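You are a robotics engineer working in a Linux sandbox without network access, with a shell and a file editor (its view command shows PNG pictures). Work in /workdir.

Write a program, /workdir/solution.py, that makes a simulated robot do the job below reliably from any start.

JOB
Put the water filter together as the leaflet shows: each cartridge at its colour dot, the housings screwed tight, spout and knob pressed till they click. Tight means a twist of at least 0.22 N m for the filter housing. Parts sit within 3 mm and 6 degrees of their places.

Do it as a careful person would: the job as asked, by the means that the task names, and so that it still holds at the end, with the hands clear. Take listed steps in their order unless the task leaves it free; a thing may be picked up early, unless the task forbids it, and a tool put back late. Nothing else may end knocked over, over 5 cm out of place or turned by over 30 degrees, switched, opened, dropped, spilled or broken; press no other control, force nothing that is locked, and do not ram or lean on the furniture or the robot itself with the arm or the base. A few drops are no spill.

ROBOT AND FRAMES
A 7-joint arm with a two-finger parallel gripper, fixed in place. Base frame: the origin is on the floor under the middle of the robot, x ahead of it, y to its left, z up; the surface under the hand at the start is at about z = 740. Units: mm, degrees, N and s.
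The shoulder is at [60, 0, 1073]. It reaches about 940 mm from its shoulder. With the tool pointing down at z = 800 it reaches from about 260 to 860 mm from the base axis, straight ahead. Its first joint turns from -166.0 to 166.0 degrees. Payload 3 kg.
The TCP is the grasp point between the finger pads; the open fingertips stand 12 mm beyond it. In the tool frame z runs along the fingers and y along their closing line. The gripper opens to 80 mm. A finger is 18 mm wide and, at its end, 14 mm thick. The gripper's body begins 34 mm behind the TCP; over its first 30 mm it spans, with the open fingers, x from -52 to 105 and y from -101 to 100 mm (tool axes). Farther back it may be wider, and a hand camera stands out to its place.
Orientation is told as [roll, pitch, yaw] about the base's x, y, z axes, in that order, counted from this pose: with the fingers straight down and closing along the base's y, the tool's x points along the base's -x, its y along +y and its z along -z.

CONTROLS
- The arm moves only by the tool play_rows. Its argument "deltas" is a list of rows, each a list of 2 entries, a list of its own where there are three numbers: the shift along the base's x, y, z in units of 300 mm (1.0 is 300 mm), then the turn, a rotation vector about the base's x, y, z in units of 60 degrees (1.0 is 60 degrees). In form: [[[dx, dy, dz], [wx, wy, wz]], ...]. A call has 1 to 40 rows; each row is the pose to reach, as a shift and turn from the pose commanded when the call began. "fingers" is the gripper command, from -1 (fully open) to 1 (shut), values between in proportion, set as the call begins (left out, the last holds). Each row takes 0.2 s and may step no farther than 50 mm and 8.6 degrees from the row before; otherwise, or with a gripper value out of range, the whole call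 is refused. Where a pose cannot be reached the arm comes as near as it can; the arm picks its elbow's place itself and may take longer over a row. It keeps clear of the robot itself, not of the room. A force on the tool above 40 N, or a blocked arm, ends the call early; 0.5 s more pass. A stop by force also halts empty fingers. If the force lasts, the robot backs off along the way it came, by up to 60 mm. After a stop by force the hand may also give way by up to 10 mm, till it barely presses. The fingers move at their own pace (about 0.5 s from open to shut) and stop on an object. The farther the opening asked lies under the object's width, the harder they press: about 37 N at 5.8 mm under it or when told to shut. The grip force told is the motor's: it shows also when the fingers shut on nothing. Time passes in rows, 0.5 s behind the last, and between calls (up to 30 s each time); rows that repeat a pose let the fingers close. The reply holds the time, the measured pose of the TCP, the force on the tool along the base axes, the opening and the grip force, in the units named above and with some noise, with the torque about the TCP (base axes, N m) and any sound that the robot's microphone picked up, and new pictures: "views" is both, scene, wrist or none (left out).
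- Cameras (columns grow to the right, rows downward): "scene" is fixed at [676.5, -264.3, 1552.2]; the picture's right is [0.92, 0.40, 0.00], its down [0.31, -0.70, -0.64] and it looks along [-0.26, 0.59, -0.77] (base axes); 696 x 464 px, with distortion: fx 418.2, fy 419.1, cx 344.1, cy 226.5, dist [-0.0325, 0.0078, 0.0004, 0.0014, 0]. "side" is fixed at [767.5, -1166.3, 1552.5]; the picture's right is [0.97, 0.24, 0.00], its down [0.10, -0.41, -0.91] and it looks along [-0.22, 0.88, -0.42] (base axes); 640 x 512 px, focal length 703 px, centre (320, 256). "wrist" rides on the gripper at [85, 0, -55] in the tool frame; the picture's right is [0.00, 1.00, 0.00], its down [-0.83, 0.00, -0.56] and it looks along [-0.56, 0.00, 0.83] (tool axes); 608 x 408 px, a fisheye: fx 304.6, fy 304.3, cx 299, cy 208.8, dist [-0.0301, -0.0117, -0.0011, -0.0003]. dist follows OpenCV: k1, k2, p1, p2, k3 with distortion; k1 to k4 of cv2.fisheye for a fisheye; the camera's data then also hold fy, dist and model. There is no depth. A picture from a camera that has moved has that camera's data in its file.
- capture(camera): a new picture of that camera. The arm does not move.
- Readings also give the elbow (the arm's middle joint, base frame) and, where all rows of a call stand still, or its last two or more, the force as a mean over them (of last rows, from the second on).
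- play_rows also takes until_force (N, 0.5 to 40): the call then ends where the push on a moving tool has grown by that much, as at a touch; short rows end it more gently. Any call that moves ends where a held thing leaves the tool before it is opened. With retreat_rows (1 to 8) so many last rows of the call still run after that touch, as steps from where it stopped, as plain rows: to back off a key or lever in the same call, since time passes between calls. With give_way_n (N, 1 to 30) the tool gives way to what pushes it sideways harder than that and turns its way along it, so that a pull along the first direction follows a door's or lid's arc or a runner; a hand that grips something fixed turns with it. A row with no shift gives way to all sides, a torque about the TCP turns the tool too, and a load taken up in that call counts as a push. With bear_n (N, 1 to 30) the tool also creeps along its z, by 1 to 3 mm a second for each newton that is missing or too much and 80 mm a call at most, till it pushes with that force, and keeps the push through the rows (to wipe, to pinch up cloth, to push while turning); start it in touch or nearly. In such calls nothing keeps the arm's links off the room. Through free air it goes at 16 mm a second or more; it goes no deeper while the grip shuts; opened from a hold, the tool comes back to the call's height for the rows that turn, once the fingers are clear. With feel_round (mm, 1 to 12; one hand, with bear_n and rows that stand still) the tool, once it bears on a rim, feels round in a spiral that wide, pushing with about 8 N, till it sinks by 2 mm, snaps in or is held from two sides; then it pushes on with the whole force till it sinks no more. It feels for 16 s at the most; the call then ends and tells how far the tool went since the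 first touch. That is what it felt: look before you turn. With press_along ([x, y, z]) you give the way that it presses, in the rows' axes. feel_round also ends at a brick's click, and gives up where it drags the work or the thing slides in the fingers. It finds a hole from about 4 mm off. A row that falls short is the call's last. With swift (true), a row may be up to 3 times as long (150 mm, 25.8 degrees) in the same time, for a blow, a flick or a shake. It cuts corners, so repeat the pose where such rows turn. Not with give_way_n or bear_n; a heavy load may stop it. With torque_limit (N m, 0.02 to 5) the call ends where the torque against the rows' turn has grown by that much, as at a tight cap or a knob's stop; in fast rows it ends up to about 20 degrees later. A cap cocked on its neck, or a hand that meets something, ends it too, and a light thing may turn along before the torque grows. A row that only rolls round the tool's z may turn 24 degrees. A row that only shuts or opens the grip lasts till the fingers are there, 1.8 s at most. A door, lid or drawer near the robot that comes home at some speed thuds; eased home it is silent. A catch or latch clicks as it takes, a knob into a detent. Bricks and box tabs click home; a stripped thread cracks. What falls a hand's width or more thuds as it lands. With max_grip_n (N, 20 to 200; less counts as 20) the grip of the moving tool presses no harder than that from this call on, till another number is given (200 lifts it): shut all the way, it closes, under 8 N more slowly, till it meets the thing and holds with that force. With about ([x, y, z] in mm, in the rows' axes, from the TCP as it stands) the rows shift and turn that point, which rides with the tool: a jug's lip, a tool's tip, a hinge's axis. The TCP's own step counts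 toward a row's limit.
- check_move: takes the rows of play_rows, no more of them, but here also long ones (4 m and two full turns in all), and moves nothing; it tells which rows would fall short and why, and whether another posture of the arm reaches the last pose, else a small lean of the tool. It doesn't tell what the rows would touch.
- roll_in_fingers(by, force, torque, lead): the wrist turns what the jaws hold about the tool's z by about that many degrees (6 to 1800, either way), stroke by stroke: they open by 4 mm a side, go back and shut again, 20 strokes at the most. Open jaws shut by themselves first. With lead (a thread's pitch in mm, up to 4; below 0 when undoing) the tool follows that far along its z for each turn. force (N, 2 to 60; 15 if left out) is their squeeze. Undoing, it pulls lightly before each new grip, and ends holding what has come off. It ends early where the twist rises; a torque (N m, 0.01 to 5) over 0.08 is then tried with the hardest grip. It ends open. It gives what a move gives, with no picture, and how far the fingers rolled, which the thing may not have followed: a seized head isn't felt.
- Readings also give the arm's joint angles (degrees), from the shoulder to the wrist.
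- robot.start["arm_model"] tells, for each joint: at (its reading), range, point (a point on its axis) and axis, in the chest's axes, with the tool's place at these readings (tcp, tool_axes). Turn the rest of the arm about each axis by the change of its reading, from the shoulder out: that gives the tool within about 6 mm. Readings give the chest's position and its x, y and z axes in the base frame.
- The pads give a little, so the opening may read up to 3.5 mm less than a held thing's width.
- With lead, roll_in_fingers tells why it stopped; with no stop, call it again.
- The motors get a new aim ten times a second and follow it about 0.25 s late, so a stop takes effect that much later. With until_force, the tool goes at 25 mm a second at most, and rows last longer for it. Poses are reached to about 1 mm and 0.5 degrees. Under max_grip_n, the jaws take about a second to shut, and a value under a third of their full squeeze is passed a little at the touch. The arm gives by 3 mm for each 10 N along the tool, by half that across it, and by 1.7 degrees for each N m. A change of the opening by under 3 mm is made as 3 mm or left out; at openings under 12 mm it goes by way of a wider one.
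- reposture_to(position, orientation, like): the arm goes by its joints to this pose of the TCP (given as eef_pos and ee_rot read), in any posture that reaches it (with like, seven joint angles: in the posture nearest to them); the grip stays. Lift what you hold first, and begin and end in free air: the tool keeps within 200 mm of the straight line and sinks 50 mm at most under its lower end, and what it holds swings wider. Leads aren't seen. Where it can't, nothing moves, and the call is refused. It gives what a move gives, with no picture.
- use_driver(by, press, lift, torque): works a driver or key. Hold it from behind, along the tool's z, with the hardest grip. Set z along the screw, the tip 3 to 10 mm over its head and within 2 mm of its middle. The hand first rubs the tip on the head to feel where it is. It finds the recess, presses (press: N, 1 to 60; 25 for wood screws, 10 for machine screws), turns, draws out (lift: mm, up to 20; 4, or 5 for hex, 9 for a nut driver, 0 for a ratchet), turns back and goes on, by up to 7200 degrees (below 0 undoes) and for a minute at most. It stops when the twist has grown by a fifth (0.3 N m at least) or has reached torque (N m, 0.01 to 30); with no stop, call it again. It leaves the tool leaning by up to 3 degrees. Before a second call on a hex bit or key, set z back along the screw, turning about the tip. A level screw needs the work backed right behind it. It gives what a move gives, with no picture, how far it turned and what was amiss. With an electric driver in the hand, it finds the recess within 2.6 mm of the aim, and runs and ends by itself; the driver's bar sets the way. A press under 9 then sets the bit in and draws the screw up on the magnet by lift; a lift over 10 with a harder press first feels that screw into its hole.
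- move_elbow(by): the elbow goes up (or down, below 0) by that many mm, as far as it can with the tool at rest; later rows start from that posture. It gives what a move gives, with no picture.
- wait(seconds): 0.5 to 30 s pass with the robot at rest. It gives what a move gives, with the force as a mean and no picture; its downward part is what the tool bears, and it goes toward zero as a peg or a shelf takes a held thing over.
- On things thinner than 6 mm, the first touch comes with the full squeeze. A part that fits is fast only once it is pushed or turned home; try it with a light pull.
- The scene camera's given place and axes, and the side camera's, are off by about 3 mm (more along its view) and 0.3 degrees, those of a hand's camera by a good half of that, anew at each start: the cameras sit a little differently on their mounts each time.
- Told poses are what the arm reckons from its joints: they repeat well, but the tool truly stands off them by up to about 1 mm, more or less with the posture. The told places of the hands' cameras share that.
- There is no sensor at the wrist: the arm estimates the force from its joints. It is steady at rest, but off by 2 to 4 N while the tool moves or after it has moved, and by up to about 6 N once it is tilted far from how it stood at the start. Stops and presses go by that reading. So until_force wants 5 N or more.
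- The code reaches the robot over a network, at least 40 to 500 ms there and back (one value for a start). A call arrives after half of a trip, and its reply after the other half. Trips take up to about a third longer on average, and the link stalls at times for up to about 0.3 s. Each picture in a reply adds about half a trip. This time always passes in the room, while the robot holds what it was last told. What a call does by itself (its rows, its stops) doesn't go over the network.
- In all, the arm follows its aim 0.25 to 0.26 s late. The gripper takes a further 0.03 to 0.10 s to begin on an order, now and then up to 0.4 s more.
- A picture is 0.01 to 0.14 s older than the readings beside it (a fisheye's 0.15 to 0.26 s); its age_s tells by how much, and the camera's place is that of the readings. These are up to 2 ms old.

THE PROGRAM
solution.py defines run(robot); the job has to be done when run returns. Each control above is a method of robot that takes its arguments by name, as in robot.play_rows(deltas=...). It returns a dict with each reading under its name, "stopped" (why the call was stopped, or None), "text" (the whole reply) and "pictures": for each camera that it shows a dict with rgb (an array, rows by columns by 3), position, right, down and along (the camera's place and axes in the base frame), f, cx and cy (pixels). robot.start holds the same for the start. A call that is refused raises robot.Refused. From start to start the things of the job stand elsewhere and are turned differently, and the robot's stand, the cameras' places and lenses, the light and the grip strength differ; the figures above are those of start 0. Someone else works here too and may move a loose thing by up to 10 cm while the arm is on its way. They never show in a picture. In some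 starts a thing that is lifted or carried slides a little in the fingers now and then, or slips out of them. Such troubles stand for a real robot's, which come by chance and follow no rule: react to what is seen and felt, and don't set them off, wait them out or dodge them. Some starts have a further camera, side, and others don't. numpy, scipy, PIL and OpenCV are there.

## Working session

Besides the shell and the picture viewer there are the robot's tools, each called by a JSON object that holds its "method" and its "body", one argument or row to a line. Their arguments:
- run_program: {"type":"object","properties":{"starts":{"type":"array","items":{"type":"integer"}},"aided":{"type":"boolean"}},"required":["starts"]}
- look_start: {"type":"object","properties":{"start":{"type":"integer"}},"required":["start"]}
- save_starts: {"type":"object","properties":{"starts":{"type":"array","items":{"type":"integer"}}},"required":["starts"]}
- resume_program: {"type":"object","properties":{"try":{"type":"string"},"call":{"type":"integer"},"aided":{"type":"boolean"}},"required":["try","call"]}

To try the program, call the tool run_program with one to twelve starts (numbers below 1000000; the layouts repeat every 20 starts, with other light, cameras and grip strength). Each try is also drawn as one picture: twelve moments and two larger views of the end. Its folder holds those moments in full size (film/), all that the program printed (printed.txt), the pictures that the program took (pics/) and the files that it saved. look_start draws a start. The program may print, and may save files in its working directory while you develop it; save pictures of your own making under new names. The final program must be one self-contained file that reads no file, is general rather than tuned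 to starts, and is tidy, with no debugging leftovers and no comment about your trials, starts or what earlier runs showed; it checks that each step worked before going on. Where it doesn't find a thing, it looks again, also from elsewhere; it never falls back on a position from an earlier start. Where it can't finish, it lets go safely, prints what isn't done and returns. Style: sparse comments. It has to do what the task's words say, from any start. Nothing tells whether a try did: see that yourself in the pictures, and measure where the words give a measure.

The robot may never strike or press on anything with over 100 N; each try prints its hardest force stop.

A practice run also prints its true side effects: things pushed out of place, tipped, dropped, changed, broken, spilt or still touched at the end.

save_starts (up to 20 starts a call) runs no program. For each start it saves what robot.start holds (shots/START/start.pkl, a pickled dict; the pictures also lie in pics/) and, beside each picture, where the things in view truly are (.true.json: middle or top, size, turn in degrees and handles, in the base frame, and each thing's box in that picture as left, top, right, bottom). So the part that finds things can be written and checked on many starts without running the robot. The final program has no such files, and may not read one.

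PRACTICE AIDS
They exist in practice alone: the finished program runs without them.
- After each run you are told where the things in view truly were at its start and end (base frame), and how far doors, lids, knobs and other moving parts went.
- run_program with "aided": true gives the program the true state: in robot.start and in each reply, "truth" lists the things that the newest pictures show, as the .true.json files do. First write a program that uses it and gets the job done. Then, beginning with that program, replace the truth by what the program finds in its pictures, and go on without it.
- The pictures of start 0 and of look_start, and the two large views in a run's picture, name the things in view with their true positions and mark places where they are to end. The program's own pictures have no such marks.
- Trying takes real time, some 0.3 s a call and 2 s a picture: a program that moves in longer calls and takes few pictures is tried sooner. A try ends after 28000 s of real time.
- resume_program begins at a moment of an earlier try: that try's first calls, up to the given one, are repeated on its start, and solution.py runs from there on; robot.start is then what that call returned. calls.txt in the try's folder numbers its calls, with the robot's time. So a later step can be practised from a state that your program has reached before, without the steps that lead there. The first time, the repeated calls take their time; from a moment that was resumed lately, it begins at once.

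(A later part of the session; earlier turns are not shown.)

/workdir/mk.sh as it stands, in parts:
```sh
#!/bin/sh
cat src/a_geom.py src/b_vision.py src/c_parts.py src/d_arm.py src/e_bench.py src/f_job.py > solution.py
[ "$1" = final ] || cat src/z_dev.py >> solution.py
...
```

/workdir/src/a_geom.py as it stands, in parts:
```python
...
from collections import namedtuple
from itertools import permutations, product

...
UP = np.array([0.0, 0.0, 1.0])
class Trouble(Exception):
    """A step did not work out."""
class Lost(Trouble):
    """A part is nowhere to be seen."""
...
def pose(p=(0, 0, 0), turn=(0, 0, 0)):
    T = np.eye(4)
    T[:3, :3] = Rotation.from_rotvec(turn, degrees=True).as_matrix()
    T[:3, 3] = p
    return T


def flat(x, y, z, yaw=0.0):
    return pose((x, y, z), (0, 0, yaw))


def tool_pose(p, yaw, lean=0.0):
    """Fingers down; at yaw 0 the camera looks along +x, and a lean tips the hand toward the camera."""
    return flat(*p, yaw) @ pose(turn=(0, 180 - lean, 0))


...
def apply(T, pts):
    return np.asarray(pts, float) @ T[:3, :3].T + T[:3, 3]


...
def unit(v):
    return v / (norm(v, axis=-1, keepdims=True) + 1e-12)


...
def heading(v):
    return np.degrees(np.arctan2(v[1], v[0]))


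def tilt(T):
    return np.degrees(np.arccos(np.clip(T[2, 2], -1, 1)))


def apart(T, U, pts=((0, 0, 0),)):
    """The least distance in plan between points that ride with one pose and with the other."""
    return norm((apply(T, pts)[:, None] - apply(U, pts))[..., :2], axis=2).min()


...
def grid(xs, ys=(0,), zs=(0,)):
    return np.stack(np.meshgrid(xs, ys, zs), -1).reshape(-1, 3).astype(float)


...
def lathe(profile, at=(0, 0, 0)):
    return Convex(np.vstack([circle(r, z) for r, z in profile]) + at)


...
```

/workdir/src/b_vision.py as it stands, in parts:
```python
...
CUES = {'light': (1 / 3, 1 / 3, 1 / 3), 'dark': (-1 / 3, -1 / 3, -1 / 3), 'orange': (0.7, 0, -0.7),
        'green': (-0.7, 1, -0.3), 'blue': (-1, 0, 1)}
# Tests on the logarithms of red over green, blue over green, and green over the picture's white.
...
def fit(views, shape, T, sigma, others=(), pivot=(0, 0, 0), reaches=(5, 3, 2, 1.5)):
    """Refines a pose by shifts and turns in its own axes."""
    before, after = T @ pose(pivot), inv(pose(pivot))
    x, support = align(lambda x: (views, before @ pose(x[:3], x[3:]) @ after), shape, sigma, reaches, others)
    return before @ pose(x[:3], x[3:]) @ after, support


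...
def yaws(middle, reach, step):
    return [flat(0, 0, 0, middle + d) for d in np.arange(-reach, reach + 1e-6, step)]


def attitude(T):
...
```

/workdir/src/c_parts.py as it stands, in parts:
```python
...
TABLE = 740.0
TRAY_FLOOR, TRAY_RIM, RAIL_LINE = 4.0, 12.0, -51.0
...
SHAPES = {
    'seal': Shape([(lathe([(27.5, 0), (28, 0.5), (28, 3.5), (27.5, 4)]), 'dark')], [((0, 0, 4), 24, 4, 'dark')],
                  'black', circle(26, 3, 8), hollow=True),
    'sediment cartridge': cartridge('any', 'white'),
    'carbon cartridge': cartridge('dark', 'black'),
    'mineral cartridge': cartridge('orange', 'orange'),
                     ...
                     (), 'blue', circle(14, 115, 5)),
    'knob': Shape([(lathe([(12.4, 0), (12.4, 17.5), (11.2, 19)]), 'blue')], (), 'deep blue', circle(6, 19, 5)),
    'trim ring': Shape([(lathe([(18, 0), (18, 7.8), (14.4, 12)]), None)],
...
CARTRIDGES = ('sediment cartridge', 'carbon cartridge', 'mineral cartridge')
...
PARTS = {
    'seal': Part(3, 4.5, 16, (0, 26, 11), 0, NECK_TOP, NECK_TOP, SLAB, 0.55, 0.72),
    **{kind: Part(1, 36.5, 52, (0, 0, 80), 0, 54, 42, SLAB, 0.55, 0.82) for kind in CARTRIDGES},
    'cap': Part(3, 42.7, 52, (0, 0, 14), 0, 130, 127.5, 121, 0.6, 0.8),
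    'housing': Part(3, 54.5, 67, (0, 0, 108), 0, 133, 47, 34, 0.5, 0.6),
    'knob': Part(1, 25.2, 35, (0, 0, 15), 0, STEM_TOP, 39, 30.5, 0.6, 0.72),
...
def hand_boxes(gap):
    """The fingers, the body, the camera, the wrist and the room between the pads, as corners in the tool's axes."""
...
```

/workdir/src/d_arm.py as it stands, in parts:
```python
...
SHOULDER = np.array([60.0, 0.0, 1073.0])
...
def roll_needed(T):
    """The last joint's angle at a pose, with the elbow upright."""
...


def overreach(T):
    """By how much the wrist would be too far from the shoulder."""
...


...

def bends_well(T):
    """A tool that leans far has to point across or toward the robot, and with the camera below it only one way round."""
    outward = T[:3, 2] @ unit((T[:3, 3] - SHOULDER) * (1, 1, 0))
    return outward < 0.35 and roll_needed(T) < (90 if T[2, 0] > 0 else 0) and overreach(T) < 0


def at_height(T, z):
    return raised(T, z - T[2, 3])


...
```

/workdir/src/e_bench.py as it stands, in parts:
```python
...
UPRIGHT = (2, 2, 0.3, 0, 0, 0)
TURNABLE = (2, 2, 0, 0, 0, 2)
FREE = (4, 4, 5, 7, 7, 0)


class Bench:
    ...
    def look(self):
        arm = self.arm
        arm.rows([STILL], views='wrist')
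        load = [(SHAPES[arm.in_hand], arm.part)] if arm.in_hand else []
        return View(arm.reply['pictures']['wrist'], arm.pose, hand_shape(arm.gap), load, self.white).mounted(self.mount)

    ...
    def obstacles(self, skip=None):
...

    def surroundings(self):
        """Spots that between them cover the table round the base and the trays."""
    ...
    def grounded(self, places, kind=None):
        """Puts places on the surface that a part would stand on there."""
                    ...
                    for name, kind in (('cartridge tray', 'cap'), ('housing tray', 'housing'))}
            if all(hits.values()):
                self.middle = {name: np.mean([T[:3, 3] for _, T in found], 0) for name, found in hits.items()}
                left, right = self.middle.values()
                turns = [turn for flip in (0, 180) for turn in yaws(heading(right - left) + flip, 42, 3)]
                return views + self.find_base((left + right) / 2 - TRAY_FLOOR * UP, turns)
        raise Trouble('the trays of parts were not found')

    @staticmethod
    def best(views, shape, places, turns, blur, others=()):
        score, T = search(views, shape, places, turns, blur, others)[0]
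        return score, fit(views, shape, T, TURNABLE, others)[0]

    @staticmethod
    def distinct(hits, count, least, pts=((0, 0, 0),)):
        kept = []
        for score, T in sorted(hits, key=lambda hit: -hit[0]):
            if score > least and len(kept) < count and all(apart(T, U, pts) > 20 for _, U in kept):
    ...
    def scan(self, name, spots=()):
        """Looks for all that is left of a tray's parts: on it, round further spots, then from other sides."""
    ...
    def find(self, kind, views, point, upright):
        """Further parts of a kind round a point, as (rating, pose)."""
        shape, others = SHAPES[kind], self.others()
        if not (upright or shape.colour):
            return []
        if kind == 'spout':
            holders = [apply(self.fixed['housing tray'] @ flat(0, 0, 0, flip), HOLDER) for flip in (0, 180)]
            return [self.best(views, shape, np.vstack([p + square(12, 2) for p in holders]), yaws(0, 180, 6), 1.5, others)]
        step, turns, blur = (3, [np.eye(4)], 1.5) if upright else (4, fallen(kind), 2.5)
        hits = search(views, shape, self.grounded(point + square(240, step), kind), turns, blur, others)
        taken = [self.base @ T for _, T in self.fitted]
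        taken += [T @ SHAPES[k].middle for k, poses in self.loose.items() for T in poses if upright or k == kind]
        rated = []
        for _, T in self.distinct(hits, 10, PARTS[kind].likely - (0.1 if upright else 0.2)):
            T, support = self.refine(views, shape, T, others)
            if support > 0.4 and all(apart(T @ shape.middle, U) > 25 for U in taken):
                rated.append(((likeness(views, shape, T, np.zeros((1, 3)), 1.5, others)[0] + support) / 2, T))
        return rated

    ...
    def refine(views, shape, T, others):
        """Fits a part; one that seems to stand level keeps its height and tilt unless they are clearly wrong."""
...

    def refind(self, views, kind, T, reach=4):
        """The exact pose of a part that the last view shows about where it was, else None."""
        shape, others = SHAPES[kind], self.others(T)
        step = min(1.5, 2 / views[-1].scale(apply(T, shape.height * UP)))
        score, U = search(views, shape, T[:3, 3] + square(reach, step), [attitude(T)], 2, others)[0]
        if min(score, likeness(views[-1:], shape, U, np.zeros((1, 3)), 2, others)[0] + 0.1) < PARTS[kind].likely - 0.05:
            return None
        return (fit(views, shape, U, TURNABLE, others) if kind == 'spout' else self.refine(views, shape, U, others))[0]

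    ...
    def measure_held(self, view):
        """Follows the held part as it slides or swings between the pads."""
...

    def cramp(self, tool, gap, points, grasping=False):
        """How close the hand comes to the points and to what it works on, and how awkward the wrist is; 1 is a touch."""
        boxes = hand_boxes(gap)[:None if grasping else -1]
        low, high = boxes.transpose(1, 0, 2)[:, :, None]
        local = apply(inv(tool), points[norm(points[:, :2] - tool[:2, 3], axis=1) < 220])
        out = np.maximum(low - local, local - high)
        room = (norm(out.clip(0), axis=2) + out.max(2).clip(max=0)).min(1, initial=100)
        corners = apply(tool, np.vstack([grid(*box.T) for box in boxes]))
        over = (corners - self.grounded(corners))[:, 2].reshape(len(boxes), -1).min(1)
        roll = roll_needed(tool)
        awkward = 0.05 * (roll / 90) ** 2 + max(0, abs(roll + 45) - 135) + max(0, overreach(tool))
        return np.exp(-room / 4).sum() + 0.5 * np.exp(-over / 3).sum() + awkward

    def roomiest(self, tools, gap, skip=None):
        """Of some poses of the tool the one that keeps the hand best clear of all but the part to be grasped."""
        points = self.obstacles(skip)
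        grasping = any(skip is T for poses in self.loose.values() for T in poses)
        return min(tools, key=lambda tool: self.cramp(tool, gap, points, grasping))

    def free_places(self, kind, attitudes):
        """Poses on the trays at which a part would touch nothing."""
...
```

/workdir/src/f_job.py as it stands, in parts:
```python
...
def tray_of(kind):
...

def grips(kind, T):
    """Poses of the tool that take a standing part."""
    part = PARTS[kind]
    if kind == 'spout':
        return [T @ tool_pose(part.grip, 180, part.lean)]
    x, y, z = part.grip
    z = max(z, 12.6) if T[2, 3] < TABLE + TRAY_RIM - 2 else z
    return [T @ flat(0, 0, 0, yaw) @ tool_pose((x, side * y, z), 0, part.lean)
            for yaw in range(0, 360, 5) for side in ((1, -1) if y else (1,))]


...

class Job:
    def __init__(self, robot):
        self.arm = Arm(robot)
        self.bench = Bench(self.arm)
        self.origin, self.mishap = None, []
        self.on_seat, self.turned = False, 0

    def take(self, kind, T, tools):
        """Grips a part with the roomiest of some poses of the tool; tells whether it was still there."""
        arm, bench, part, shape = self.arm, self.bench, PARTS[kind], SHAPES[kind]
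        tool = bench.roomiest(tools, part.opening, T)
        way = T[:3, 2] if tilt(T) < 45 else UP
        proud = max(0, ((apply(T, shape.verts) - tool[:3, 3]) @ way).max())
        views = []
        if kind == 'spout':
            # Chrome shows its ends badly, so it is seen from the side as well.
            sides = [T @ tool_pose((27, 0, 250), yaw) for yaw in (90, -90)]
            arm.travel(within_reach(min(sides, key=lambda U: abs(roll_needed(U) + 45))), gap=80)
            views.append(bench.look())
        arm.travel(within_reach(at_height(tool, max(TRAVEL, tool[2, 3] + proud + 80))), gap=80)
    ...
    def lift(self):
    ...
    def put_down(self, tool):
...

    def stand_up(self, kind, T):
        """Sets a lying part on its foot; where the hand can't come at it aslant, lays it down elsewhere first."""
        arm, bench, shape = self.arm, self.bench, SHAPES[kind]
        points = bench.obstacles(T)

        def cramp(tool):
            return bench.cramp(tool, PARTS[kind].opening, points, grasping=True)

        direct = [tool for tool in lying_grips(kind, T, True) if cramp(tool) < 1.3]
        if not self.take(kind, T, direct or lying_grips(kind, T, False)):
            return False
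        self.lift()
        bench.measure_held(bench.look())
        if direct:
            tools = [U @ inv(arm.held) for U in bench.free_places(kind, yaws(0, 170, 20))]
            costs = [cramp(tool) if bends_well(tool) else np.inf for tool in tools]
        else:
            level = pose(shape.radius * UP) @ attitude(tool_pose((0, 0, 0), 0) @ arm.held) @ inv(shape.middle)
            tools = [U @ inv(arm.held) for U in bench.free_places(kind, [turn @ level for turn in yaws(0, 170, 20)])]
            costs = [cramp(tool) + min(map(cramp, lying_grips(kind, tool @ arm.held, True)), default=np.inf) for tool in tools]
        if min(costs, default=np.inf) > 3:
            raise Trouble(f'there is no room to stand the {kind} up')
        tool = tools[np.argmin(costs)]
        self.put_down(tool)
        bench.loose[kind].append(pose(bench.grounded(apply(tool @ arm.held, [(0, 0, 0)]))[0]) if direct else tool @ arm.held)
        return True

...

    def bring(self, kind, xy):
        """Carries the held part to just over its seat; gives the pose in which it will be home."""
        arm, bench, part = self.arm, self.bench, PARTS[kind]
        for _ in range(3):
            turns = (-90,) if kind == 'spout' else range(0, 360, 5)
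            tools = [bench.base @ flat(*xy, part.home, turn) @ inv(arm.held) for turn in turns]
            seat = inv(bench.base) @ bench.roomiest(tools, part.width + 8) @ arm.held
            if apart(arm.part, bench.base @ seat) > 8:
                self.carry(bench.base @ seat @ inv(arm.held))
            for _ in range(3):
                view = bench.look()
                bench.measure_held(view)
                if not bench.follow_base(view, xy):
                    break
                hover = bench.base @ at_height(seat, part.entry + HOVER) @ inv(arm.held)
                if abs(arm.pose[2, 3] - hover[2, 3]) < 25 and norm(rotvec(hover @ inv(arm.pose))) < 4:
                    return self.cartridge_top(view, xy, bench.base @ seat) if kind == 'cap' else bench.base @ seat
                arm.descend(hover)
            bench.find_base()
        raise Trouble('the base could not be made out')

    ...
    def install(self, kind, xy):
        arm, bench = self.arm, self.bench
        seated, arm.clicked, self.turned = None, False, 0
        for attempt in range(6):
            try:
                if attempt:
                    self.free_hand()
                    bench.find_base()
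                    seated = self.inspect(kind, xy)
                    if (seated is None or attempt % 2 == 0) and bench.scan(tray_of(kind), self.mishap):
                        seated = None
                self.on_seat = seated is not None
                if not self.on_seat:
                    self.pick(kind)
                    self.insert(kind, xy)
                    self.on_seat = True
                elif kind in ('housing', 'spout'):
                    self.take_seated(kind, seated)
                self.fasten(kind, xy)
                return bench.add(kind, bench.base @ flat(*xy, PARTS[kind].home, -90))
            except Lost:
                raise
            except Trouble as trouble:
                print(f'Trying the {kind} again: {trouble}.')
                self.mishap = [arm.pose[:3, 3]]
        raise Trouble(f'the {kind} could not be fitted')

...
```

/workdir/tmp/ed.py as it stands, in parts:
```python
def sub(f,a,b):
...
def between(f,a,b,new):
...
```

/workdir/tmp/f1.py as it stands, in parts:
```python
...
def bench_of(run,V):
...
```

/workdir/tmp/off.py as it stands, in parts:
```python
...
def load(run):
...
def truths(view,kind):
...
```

```bash
cd /workdir/tmp; python - <<'E'
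from ed import *
sub('b_vision.py',"'blue': (-1, 0, 1)}","'blue': (-1, 0, 1), 'navy': (-1, 0, 0.4)}")
sub('c_parts.py',"(lathe([(12.4, 0), (12.4, 17.5), (11.2, 19)]), 'blue')","(lathe([(12.5, 0), (12.4, 15.5), (11.2, 19)]), 'navy')")
between('d_arm.py','def bends_well(T):','def at_height','''def strained(T):
    """A tool that leans far has to point across or toward the robot, and with the camera below it only one way round."""
    outward = T[:3, 2] @ unit((T[:3, 3] - SHOULDER) * (1, 1, 0))
    return tilt(T) < 150 and (outward > 0.35 or T[2, 0] < 0 < roll_needed(T))


''')
sub('e_bench.py','''FREE = (4, 4, 5, 7, 7, 0)
''','''FREE = (4, 4, 5, 7, 7, 0)
BLOCKED = 100.0
''')
between('e_bench.py','    @staticmethod\n    def refine','    def refind','''    def refine(self, views, kind, T, others):
        """Fits a part; one that stands is taken to be level unless that is clearly wrong."""
        shape, level = SHAPES[kind], (T, -1)
        if tilt(T) < 45:
            start = T if tilt(T) < 0.1 else pose(self.grounded((T @ shape.middle)[None, :3, 3], kind)[0])
            level = fit(views, shape, start, UPRIGHT, others, reaches=(4, 3, 2, 1.5))
            if level[1] > 0.65 or not shape.colour:
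                return level
        free = fit(views, shape, T, FREE, others, shape.middle[:3, 3], reaches=(9, 7, 5, 3, 2, 1.5))
        return free if free[1] > level[1] + 0.2 else level

''')
sub('e_bench.py',"T, support = self.refine(views, shape, T, others)","T, support = self.refine(views, kind, T, others)")
sub('e_bench.py',"self.refine(views, shape, U, others)","self.refine(views, kind, U, others)")
between('e_bench.py','    def cramp(self','    def roomiest','''    def cramp(self, tool, gap, points, grasping=False):
        """How close the hand comes to the points and to the surface, and the wrist to its limits."""
        boxes = hand_boxes(gap)[:None if grasping else -1]
        low, high = boxes.transpose(1, 0, 2)[:, :, None]
        local = apply(inv(tool), points[norm(points[:, :2] - tool[:2, 3], axis=1) < 240])
        out = np.maximum(low - local, local - high)
        beside = (norm(out.clip(0), axis=2) + out.max(2).clip(max=0)).min(1, initial=100)
        corners = apply(tool, np.vstack([grid(*box.T) for box in boxes]))
        over = (corners - self.grounded(corners))[:, 2].reshape(len(boxes), -1).min(1)
        roll = roll_needed(tool)
        room = np.r_[beside, over + 3, 140 - abs(roll + 45), 5 - overreach(tool)]
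        return np.exp(-room / 4).sum() + 0.05 * (roll / 90) ** 2 + BLOCKED * (int(room.min() < 2) + strained(tool))

''')
between('f_job.py','def grips(kind, T):','class Job','''def grips(kind, T, leans=None):
    """Poses of the tool that take a standing part."""
    part = PARTS[kind]
    if kind == 'spout':
        return [T @ tool_pose(part.grip, 180, part.lean)]
    x, y, z = part.grip
    z = max(z, 12.6) if T[2, 3] < TABLE + TRAY_RIM - 2 else z
    return [T @ flat(0, 0, 0, yaw) @ tool_pose((x, side * y, z + 1.5 * (lean != part.lean)), 0, lean)
            for yaw in range(0, 360, 5) for side in ((1, -1) if y else (1,)) for lean in leans or [part.lean]]


def lying_grips(kind, T, aslant):
    """Poses of the tool that take a lying part: aslant at its top end, or straight from above at its middle."""
    shape = SHAPES[kind]
    ends = [T, T @ shape.middle @ pose(turn=(0, 180, 0)) @ inv(shape.middle)][:2 if kind in CARTRIDGES else 1]
    z, ways = (shape.height - 20, ((45, 0), (54, 0))) if aslant else (shape.height / 2, ((90, 0), (90, 180)))
    return [U @ tool_pose((0, 0, z), heading(-U[2, :2]), lean) @ flat(0, 0, -back, roll)
            for U in ends for lean, roll in ways for back in (3, 7)]


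''')
sub('f_job.py','''    def take(self, kind, T, tools):
        """Grips a part with the roomiest of some poses of the tool; tells whether it was still there."""
        arm, bench, part, shape = self.arm, self.bench, PARTS[kind], SHAPES[kind]
        tool = bench.roomiest(tools, part.opening, T)
''','''    def take(self, kind, T, tool):
        """Grips a part; tells whether it was still there."""
        arm, bench, part, shape = self.arm, self.bench, PARTS[kind], SHAPES[kind]
''')
between('f_job.py','    def stand_up(self','    def bring','''    def rearrange(self, kind, T):
        """Stands a part that is hemmed in, askew or lying on a free place; tells whether it was still there.

        Where the hand can't come aslant at a lying one, it is first laid down elsewhere."""
        arm, bench, part, shape = self.arm, self.bench, PARTS[kind], SHAPES[kind]
        cramp = partial(bench.cramp, gap=part.opening, points=bench.obstacles(T), grasping=True)
        lying = tilt(T) > 45
        tool = min(lying_grips(kind, T, True) if lying else grips(kind, T, (0, 10, 20, -12, -25, -40)), key=cramp)
        stays_lying = lying and cramp(tool) > BLOCKED
        if stays_lying:
            tool = min(lying_grips(kind, T, False), key=cramp)
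        if cramp(tool) > BLOCKED + 8:
            raise Trouble(f'the hand has no room to take the {kind}')
        if not self.take(kind, T, tool):
            return False
        self.lift()
        bench.measure_held(bench.look())

        def cost(place):
            later = lying_grips(kind, place, True) if stays_lying else [place @ tool_pose(part.grip, 0, part.lean)]
            return cramp(place @ inv(arm.held)) + min(map(cramp, later))

        rest = np.eye(4)
        if stays_lying:
            rest = pose(shape.radius * UP) @ attitude(tool_pose((0, 0, 0), 0) @ arm.held) @ inv(shape.middle)
        place = min(bench.free_places(kind, [turn @ rest for turn in yaws(0, 170, 20)]), key=cost, default=None)
        if place is None or cost(place) > BLOCKED + 8:
            raise Trouble(f'there is no free place for the {kind}')
        self.put_down(place @ inv(arm.held))
        bench.loose[kind].append(place if stays_lying else pose(place[:3, 3]))
        return True

    def pick(self, kind, wary):
        """Lifts the nearest part of a kind; if wary, from a free place."""
        bench, gap, misses = self.bench, PARTS[kind].opening, 0
        for _ in range(8):
            if bench.loose[kind]:
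                T = min(bench.loose[kind], key=lambda T: apart(T, pose(SHOULDER)))
                tool = bench.roomiest(grips(kind, T), gap, T)
                if kind == 'spout' or not (wary or tilt(T) > 0.1 or bench.cramp(tool, gap, bench.obstacles(T), True) > BLOCKED):
                    if self.take(kind, T, tool):
                        return self.lift()
                elif self.rearrange(kind, T):
                    wary = False
                    continue
            misses += 1
            everywhere = misses > 1 or not bench.loose[kind]
            bench.scan(tray_of(kind), self.mishap + everywhere * bench.surroundings())
            if everywhere and not bench.loose[kind]:
                break
        raise Lost(f'no {kind} was found')

''')
sub('f_job.py',"self.pick(kind)","self.pick(kind, wary=attempt >= 2)")
sub('f_job.py','''        arm = self.arm
        if not self.take(kind, T, grips(kind, T)):''','''        arm, T = self.arm, flat(*T[:3, 3], heading(T[:, 0]))
        if not self.take(kind, T, self.bench.roomiest(grips(kind, T), PARTS[kind].opening)):''')
sub('a_geom.py','from itertools','from functools import partial\nfrom itertools')
E
cat > c1.py <<'E'
from f1 import *
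import glob
# is every nominal grip clear in the start layouts?
for f in sorted(glob.glob('/workdir/runs/026*')+glob.glob('/workdir/runs/027*')):
    run=f.split('/')[-1]; V=load(run); b,t=bench_of(run,V)
    for kind in PARTS:
        b.loose[kind]=list({tuple(T[:3,3].round(-1)):(T if kind=='spout' else pose(T[:3,3].round())) for v in V[:14] for T in truths(v,kind)}.values())
        for T in b.loose[kind]: T[2,3]={'seal':752,'spout':746}.get(kind,744)
    out=[]
    for kind in PARTS:
        while b.loose[kind]:
            T=min(b.loose[kind],key=lambda T:apart(T,pose(SHOULDER))); g=PARTS[kind].opening
            tool=b.roomiest(grips(kind,T),g,T); out.append('%s%.1f'%(kind[:2],b.cramp(tool,g,b.obstacles(T),True)))
            b.loose[kind]=[U for U in b.loose[kind] if U is not T]
    print(run[4:],*out)
E
python c1.py
```

```text
start0 se1.0 se1.0 se1.3 se0.0 ca0.0 mi0.0 ca0.9 ca0.9 ca1.3 ho0.0 ho0.0 ho0.0 kn0.7 tr0.9 sp0.0
start1 se1.1 se1.1 se1.1 se0.0 ca0.0 mi0.0 ca0.9 ca0.9 ca1.1 ho0.0 ho0.0 ho0.0 kn0.7 tr1.0 sp0.0
start2 se1.2 se1.1 se1.1 se0.0 ca0.0 mi0.0 ca0.9 ca0.9 ca1.1 ho0.0 ho0.0 ho0.0 kn0.7 tr0.9 sp0.0
start3 se1.1 se1.1 se1.2 se0.0 ca0.0 mi0.0 ca0.9 ca0.9 ca1.3 ho0.0 ho0.0 ho0.0 kn0.7 tr0.9 sp0.0
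start4 se1.1 se1.1 se1.2 se0.0 ca0.0 mi0.0 ca0.9 ca0.9 ca1.2 ho0.0 ho0.0 ho0.0 kn0.7 tr0.9 sp0.0
start5 se1.1 se1.1 se1.2 se0.0 ca0.0 mi0.0 ca0.9 ca0.9 ca1.4 ho0.0 ho0.0 ho0.0 kn0.7 tr0.9 sp0.0
start10 se1.1 se1.1 se1.2 se0.0 ca0.0 mi0.0 ca0.9 ca0.9 ca1.2 ho0.0 ho0.0 ho0.0 kn0.7 tr0.9 sp0.0
start12 se1.1 se1.1 se1.2 se0.0 ca0.0 mi0.0 ca0.9 ca0.9 ca1.3 ho0.0 ho0.0 ho0.0 kn0.7 tr1.0 sp0.0
start13 se1.1 se1.0 se1.2 se0.0 ca0.0 mi0.0 ca0.9 ca0.9 ca1.2 ho0.0 ho0.0 ho0.0 kn0.7 tr1.0 sp0.0
start14 se1.2 se1.0 se1.0 se0.0 ca0.0 mi0.0 ca0.9 ca0.9 ca1.2 ho0.0 ho0.0 ho0.0 kn0.7 tr1.0 sp0.0
start15 se1.1 se1.1 se1.2 se0.0 ca0.0 mi0.0 ca0.9 ca0.9 ca1.2 ho0.0 ho0.0 ho0.0 kn0.7 tr1.0 sp0.0
start16 se1.2 se1.2 se1.0 se0.0 ca0.0 mi0.0 ca0.9 ca0.9 ca1.3 ho0.0 ho0.0 ho0.0 kn0.7 tr0.9 sp0.0
start18 se1.0 se1.0 se1.1 se0.0 ca0.0 mi0.0 ca0.9 ca0.9 ca1.2 ho0.0 ho0.0 ho0.0 kn0.7 tr1.0 sp0.0
start19 se1.0 se1.0 se1.1 se0.0 ca0.0 mi0.0 ca0.9 ca0.9 ca1.1 ho0.0 ho0.0 ho0.0 kn0.7 tr1.0 sp0.0
start6 se1.1 se1.2 se1.2 se0.0 ca0.0 mi0.0 ca0.9 ca0.9 ca1.2 ho0.0 ho0.0 ho0.0 kn0.7 tr1.0 sp0.0
start7 se1.2 se1.1 se1.1 se0.0 ca0.0 mi0.0 ca0.9 ca0.9 ca1.2 ho0.0 ho0.0 ho0.0 kn0.7 tr0.9 sp0.0
start8 se1.1 se1.1 se1.1 se0.0 ca0.0 mi0.0 ca0.9 ca0.9 ca1.2 ho0.0 ho0.0 ho0.0 kn0.7 tr1.0 sp0.0
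start9 se1.0 se1.0 se1.1 se0.0 ca0.0 mi0.0 ca0.9 ca0.9 ca1.2 ho0.0 ho0.0 ho0.0 kn0.7 tr0.9 sp0.0
```

```bash
cd /workdir && cat mk.sh && wc -l src/*.py && cat src/a_geom.py src/b_vision.py
```

```text
#!/bin/sh
cat src/a_geom.py src/b_vision.py src/c_parts.py src/d_arm.py src/e_bench.py src/f_job.py > solution.py
[ "$1" = final ] || cat src/z_dev.py >> solution.py
python -m py_compile solution.py && wc -l solution.py
  170 src/a_geom.py
  198 src/b_vision.py
  109 src/c_parts.py
  162 src/d_arm.py
  275 src/e_bench.py
  361 src/f_job.py
   64 src/z_dev.py
 1339 total
"""Puts the water filter together in the order of its leaflet."""
from collections import namedtuple
from functools import partial
from itertools import permutations, product

import cv2
import numpy as np
from numpy.linalg import inv, norm
from scipy.ndimage import gaussian_filter1d
from scipy.spatial import ConvexHull, KDTree
from scipy.spatial.transform import Rotation

UP = np.array([0.0, 0.0, 1.0])


class Trouble(Exception):
    """A step did not work out."""


class Lost(Trouble):
    """A part is nowhere to be seen."""


# ---------------------------------------------------------------- geometry

def pose(p=(0, 0, 0), turn=(0, 0, 0)):
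    T = np.eye(4)
    T[:3, :3] = Rotation.from_rotvec(turn, degrees=True).as_matrix()
    T[:3, 3] = p
    return T


def flat(x, y, z, yaw=0.0):
    return pose((x, y, z), (0, 0, yaw))


def tool_pose(p, yaw, lean=0.0):
    """Fingers down; at yaw 0 the camera looks along +x, and a lean tips the hand toward the camera."""
    return flat(*p, yaw) @ pose(turn=(0, 180 - lean, 0))


def raised(T, dz):
    return pose((0, 0, dz)) @ T


def apply(T, pts):
    return np.asarray(pts, float) @ T[:3, :3].T + T[:3, 3]


def rotvec(T):
    return Rotation.from_matrix(T[:3, :3]).as_rotvec(degrees=True)


def unit(v):
    return v / (norm(v, axis=-1, keepdims=True) + 1e-12)


def wrap(deg):
    return (deg + 180) % 360 - 180


def heading(v):
    return np.degrees(np.arctan2(v[1], v[0]))


def tilt(T):
    return np.degrees(np.arccos(np.clip(T[2, 2], -1, 1)))


def apart(T, U, pts=((0, 0, 0),)):
    """The least distance in plan between points that ride with one pose and with the other."""
    return norm((apply(T, pts)[:, None] - apply(U, pts))[..., :2], axis=2).min()


def circle(r, z, n=48):
    a = np.arange(n) * 2 * np.pi / n
    return np.c_[r * np.cos(a), r * np.sin(a), np.full(n, float(z))]


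def grid(xs, ys=(0,), zs=(0,)):
    return np.stack(np.meshgrid(xs, ys, zs), -1).reshape(-1, 3).astype(float)


def square(reach, step):
    line = np.arange(-reach, reach + 1e-6, step)
    return grid(line, line)


class Convex:
    def __init__(self, verts):
        self.verts = np.asarray(verts, float)
        self.planes = np.unique(ConvexHull(self.verts).equations.round(5), axis=0)
        self.mid = self.verts.mean(0)
        self.radius = norm(self.verts - self.mid, axis=1).max()

    def hides(self, eye, pts, grow=0.0):
        """Which lines from the eye to the points pass through this solid."""
        d = pts - eye
        out = np.zeros(len(pts), bool)
        near = norm(np.cross(unit(d), self.mid - eye), axis=1) < self.radius + grow
        if near.any():
            rate = d[near] @ self.planes[:, :3].T
            rate[np.abs(rate) < 1e-9] = 1e-9
            t = (grow - self.planes[:, 3] - self.planes[:, :3] @ eye) / rate
            enter = np.where(rate < 0, t, 0).max(1)
            out[near] = enter < np.where(rate > 0, t, 1).min(1).clip(max=1)
        return out

    def outline(self, eye, spacing):
        """Points of the silhouette, with tangents and outward directions."""
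        along = unit(self.mid - eye)
        u = unit(np.cross(along, (0.3, 0.5, 0.81)))
        d = self.verts - eye
        image = np.c_[d @ u, d @ np.cross(along, u)] / (d @ along)[:, None]
        loop = self.verts[cv2.convexHull((1e3 * image).astype(np.float32), returnPoints=False)[:, 0]]
        loop = np.vstack([loop, loop[:1]])
        s = np.r_[0, np.cumsum(norm(np.diff(loop, axis=0), axis=1))]
        at = np.arange(0, s[-1], spacing)
        pts, ahead, behind = (np.stack([np.interp((at + k) % s[-1], s, c) for c in loop.T], 1) for k in (0, 0.7, -0.7))
        return pts, unit(ahead - behind), unit(pts - self.mid)

    def column(self):
        """Points round the room that this solid and all beneath it take up."""
        ring = self.outline(self.mid + 3000 * UP, 4)[0] * (1, 1, 0)
        return np.vstack([ring + z * UP for z in np.arange(self.verts[:, 2].max(), 0, -8)])


def lathe(profile, at=(0, 0, 0)):
    return Convex(np.vstack([circle(r, z) for r, z in profile]) + at)


def pipe(a, b, r):
    a, b = np.array(a, float), np.array(b, float)
    ring = Rotation.align_vectors([b - a], [UP])[0].apply(circle(r, 0, 16))
    return Convex(np.vstack([a + ring, b + ring]))


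class Shape:
    """Convex solids and round holes (centre, radius, depth), each with the cue that shows its edge."""

    def __init__(self, solids, holes=(), colour=None, spots=(), hollow=False, bulk=None):
        self.solids, self.holes, self.colour, self.spots, self.hollow = solids, holes, colour, spots, hollow
        self.verts = np.vstack([solid.verts for solid, _ in solids])
        self.radius, _, self.height = self.verts.max(0)
        self.middle, self.axis = pose((0, 0, self.height / 2)), np.linspace(0, self.height, 7)[:, None] * UP
        self.reach = norm(np.ptp(self.verts, axis=0)) / 2
        self.bulk = np.vstack([solid.column() for solid, _ in solids]) if bulk is None else bulk

    def hides(self, eye, pts, grow=0.0, skip=None):
        out = np.zeros(len(pts), bool)
        for solid, _ in self.solids:
            if solid is not skip:
                out |= solid.hides(eye, pts, grow)
        return out

    def contour(self, eye, spacing):
        """Visible edges as (cue, points, tangents, directions in which the cue falls)."""
        parts = []
        for solid, cue in self.solids:
            if cue:
                pts, tangent, out = solid.outline(eye, spacing)
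                keep = ~self.hides(eye, pts, 0.2, skip=solid)
                parts.append((cue, pts[keep], tangent[keep], out[keep]))
        for centre, r, depth, cue in self.holes:
            radial = circle(1, 0, max(14, int(2 * np.pi * r / spacing)))
            pts = centre + r * radial
            keep = ~self.hides(eye, pts + 0.5 * UP)
            pts[radial @ (eye - centre) < r, 2] -= depth
            parts.append((cue, pts[keep], np.cross(UP, radial)[keep], -radial[keep]))
        return [part for part in parts if len(part[1])]


# ---------------------------------------------------------------- pictures

CUES = {'light': (1 / 3, 1 / 3, 1 / 3), 'dark': (-1 / 3, -1 / 3, -1 / 3), 'orange': (0.7, 0, -0.7),
        'green': (-0.7, 1, -0.3), 'blue': (-1, 0, 1), 'navy': (-1, 0, 0.4)}
# Tests on the logarithms of red over green, blue over green, and green over the picture's white.
COLOURS = {'green': lambda r, b, v: (r < -0.4) & (b < -0.12),
           'orange': lambda r, b, v: (r > 0.3) & (b < -0.35) & (v > -1.1),
           'blue': lambda r, b, v: (b - r > 0.2) & (b > 0.05),
           'deep blue': lambda r, b, v: (b - r > 0.55) & (b > 0.25),
           'black': lambda r, b, v: (abs(r) < 0.2) & (abs(b) < 0.2) & (v < -0.62),
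           'white': lambda r, b, v: (abs(r) < 0.1) & (abs(b + 0.05) < 0.1) & (v > -0.55),
           'grey': lambda r, b, v: (abs(r) < 0.15) & (abs(b) < 0.15) & (v > -0.75),
           'slate': lambda r, b, v: (b - r > 0.035) & (b - r < 0.25)}


class View:
    """A picture of the hand's fisheye camera, with the tool's pose, and the hand and its load that hide part of it."""

    def __init__(self, pic, tool, hand, load=(), white=None):
        self.told = np.array(pic['position'], float), np.array([pic['right'], pic['down'], pic['along']], float)
        self.eye, self.axes = self.told
        self.tool, self.hand, self.load = tool, hand, load
        self.f = np.array([pic['f'], pic['fy']], float)
        self.c = np.array([pic['cx'], pic['cy']], float)
        self.dist = np.array(pic['dist'], float)
        rgb = np.asarray(pic['rgb'], np.float32)
        grey = rgb.mean(2)
        lo, hi = np.percentile(grey, (60, 90))
        self.white = np.median(rgb[(grey >= lo) & (grey <= hi)], axis=0)
        tint = self.white if white is None else white * self.white.mean() / white.mean()
        self.rgb = (rgb / tint).astype(np.float32)
        self.size = np.array(grey.shape[::-1])
        self.fields = {}

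    def mounted(self, error):
        """Corrects the camera's place by a shift and a turn in the tool's axes."""
        R = self.tool[:3, :3]
        self.eye = self.told[0] + R @ error[:3]
        self.axes = self.told[1] @ (R @ pose(turn=error[3:6])[:3, :3] @ R.T).T
        return self

    def project(self, pts):
        q = (pts - self.eye) @ self.axes.T
        r = np.hypot(q[..., 0], q[..., 1]) + 1e-9
        t = np.minimum(np.arctan2(r, q[..., 2]), 1.5)
        t2, k = t * t, self.dist
        s = t * (1 + t2 * (k[0] + t2 * (k[1] + t2 * (k[2] + t2 * k[3])))) / r
        return q[..., :2] * s[..., None] * self.f + self.c

    def inside(self, px, margin=3):
        framed = ((px > margin) & (px < self.size - 1 - margin)).all(-1)
        return framed & (norm(px - self.c, axis=-1) < 0.49 * self.size[0] - margin)

    def visible(self, pts, others=()):
        ok = self.inside(self.project(pts))
        for shape, T in [(self.hand, self.tool), *self.load, *others]:
            if ok.any() and not shape.hollow:
                back = inv(T)
                ok[ok] = ~shape.hides(apply(back, self.eye), apply(back, pts[ok] + 2.5 * unit(self.eye - pts[ok])), 0.5)
        return ok

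    def sample(self, px, image=None):
        px = np.asarray(px, np.float32)
        rows = px.reshape(-1, px.shape[-2], 2)
        out = cv2.remap(self.rgb if image is None else image, rows[..., 0], rows[..., 1], cv2.INTER_LINEAR)
        return out.reshape(*px.shape[:-1], -1)

    def tones(self, pts):
        r, g, b = np.moveaxis(np.log(self.sample(self.project(pts)) + 0.01), -1, 0)
        return r - g, b - g, g

    def field(self, cue, blur):
        """The direction in which a cue falls, saturated; for 'any', an edge's doubled angle."""
        if (cue, blur) not in self.fields:
            soft = cv2.GaussianBlur(np.log(self.rgb + 0.15), (0, 0), blur)
            dy, dx = np.array(np.gradient(soft, axis=(0, 1))) * -blur
            if cue == 'any':
                xx, xy, yy = (dx * dx).mean(2), (dx * dy).mean(2), (dy * dy).mean(2)
                field = np.dstack([xx - yy, 2 * xy]) / (xx + yy + 0.012 ** 2)[..., None]
            else:
                field = np.dstack([dx @ CUES[cue], dy @ CUES[cue]])
                field /= np.sqrt((field ** 2).sum(2, keepdims=True) + 0.012 ** 2)
            self.fields[cue, blur] = field.astype(np.float32)
        return self.fields[cue, blur]

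    def scale(self, p):
        """Pixels to the millimetre at a point."""
        return self.f[0] / norm(p - self.eye)

    def trace(self, shape, T, spacing, others):
        """A shape's visible edges as (cue, share of all its edges, own points, pixels, tangents, normals)."""
        parts = shape.contour(apply(inv(T), self.eye), spacing)
        count = sum(len(part[1]) for part in parts)
        for cue, local, tangent, out in parts:
            keep = self.visible(apply(T, local), others)
            if keep.any():
                px, ahead, outside = (self.project(apply(T, (local + 0.1 * d)[keep])) for d in (0, tangent, out))
                t = unit(ahead - px)
                n = t[:, ::-1] * (1, -1)
                yield cue, 1 / count, local[keep], px, t, n * np.sign(((outside - px) * n).sum(1, keepdims=True))


def edges(view, shape, T, reach, others=()):
    """For each visible point of a shape the best edge within reach (px): point, edge pixel, normal, weight."""
    found = [(np.zeros((0, 3)), np.zeros((0, 2)), np.zeros((0, 2)), np.zeros(0))]
    steps = np.arange(-reach - 2.5, reach + 2.51, 0.5)
    s = steps[4:-4]
    for cue, _, local, px, t, n in view.trace(shape, T, np.clip(3 / view.scale(T[:3, 3]), 1.2, 5), others):
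        line = px[:, None] + steps[:, None] * n[:, None]
        colour = sum(view.sample(line + k * t[:, None]) for k in (-1, 0, 1)) / 3
        slope = -2 * gaussian_filter1d(colour, 1.3, axis=1, order=1)[:, 4:-4]
        g = norm(slope, axis=2) / 1.7 if cue == 'any' else slope @ np.array(CUES[cue])
        peak = (g[:, 1:-1] >= g[:, :-2]) & (g[:, 1:-1] > g[:, 2:])
        merit = np.where(peak, np.sqrt(g[:, 1:-1].clip(0)) * np.exp(-0.5 * (s[1:-1] / reach) ** 2), 0)
        i, row = merit.argmax(1) + 1, np.arange(len(px))
        a, b, c = g[row, i - 1], g[row, i], g[row, i + 1]
        offset = s[i] + np.clip(0.25 * (a - c) / np.minimum(a - 2 * b + c, -1e-9), -0.5, 0.5)
        found.append((local, px + offset[:, None] * n, n, (merit.max(1) > 0) * np.clip((b - 0.008) / 0.03, 0, 1)))
    return [np.concatenate(column) for column in zip(*found)]


def align(state, shape, sigma, reaches, others=()):
    """Finds the x, of prior width sigma, for which state(x) = (views, pose) lays a shape on its edges.

    Also gives the share of the outline that then has an edge, with all directions counting alike."""
    sigma = np.array(sigma, float)
    x, free = np.zeros(len(sigma)), np.flatnonzero(sigma)
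    prior = 1 / sigma[free] ** 2

    def misfit(x):
        views, T = state(x)
        return np.concatenate([((v.project(apply(T, pts)) - px) * n).sum(1) for v, (pts, px, n, _) in zip(views, seen)])

    for reach in reaches:
        views, T = state(x)
        seen = [edges(v, shape, T, reach, others) for v in views]
        weight = np.concatenate([found[3] for found in seen])
        if len(weight) < 10:
            return 0 * x, 0.0
        for _ in range(4):
            r = misfit(x)
            J = np.stack([(misfit(x + 0.01 * np.eye(len(x))[k]) - r) / 0.01 for k in free], 1)
            w = weight / (1 + (3 * r / reach) ** 2) / max(1.0, reach / 3) ** 2
            x[free] -= np.linalg.solve(J.T @ (w[:, None] * J) + np.diag(prior), J.T @ (w * r) + prior * x[free])
    sector = np.concatenate([np.round(heading(found[2].T) / 45).astype(int) % 8 for found in seen])
    return x, float(np.average(weight * (np.abs(misfit(x)) < 1.2), weights=1 / (4 + np.bincount(sector)[sector])))


def fit(views, shape, T, sigma, others=(), pivot=(0, 0, 0), reaches=(5, 3, 2, 1.5)):
    """Refines a pose by shifts and turns in its own axes."""
    before, after = T @ pose(pivot), inv(pose(pivot))
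    x, support = align(lambda x: (views, before @ pose(x[:3], x[3:]) @ after), shape, sigma, reaches, others)
    return before @ pose(x[:3], x[3:]) @ after, support


def likeness(views, shape, T, shifts, blur, others=()):
    """How well outline and colour agree with the pictures (up to 1), at T moved by each shift."""
    paint = np.ones(len(shifts))
    if shape.colour:
        spots = apply(T, shape.spots) + shifts[:, None]
        right = [COLOURS[shape.colour](*v.tones(spots)) for v in views]
        if np.any(right, axis=0).mean(1).max() < 0.3:
            return 0 * paint
        seen = np.array([v.visible(spots.reshape(-1, 3), others).reshape(spots.shape[:2]) for v in views])
        paint = np.clip((seen & right).mean(2).sum(0) / np.maximum(seen.mean(2).sum(0), 0.3) / 0.6, 0, 1)
    total, weight = np.zeros((2, len(shifts)))
    for view in views:
        for cue, share, local, _, _, n in view.trace(shape, T, shape.reach / 9, others):
            if cue == 'any':
                n = np.c_[n[:, 0] ** 2 - n[:, 1] ** 2, 2 * n[:, 0] * n[:, 1]]
            px = view.project(apply(T, local) + shifts[:, None])
            ok = view.inside(px)
            total += share * (ok * (view.sample(px, view.field(cue, blur)) * n).sum(2)).sum(1)
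            weight += share * ok.sum(1)
    return paint * total / np.maximum(weight, 0.5)


def search(views, shape, places, turns=(np.eye(4),), blur=1.5, others=()):
    """Ranks the poses that the places and turns give, best first, as (likeness, pose)."""
    cells = np.unique((places - places.min(0)) // max(40, shape.reach), axis=0, return_inverse=True)[1].ravel()
    found = []
    for cell in range(cells.max() + 1):
        group = places[cells == cell]
        middle = group.mean(0)
        for turn in turns:
            scores = likeness(views, shape, pose(middle) @ turn, group - middle, blur, others)
            found.append((scores.max(), pose(group[scores.argmax()]) @ turn))
    return sorted(found, key=lambda hit: -hit[0])


def yaws(middle, reach, step):
    return [flat(0, 0, 0, middle + d) for d in np.arange(-reach, reach + 1e-6, step)]


def attitude(T):
    return pose(turn=rotvec(T))
```

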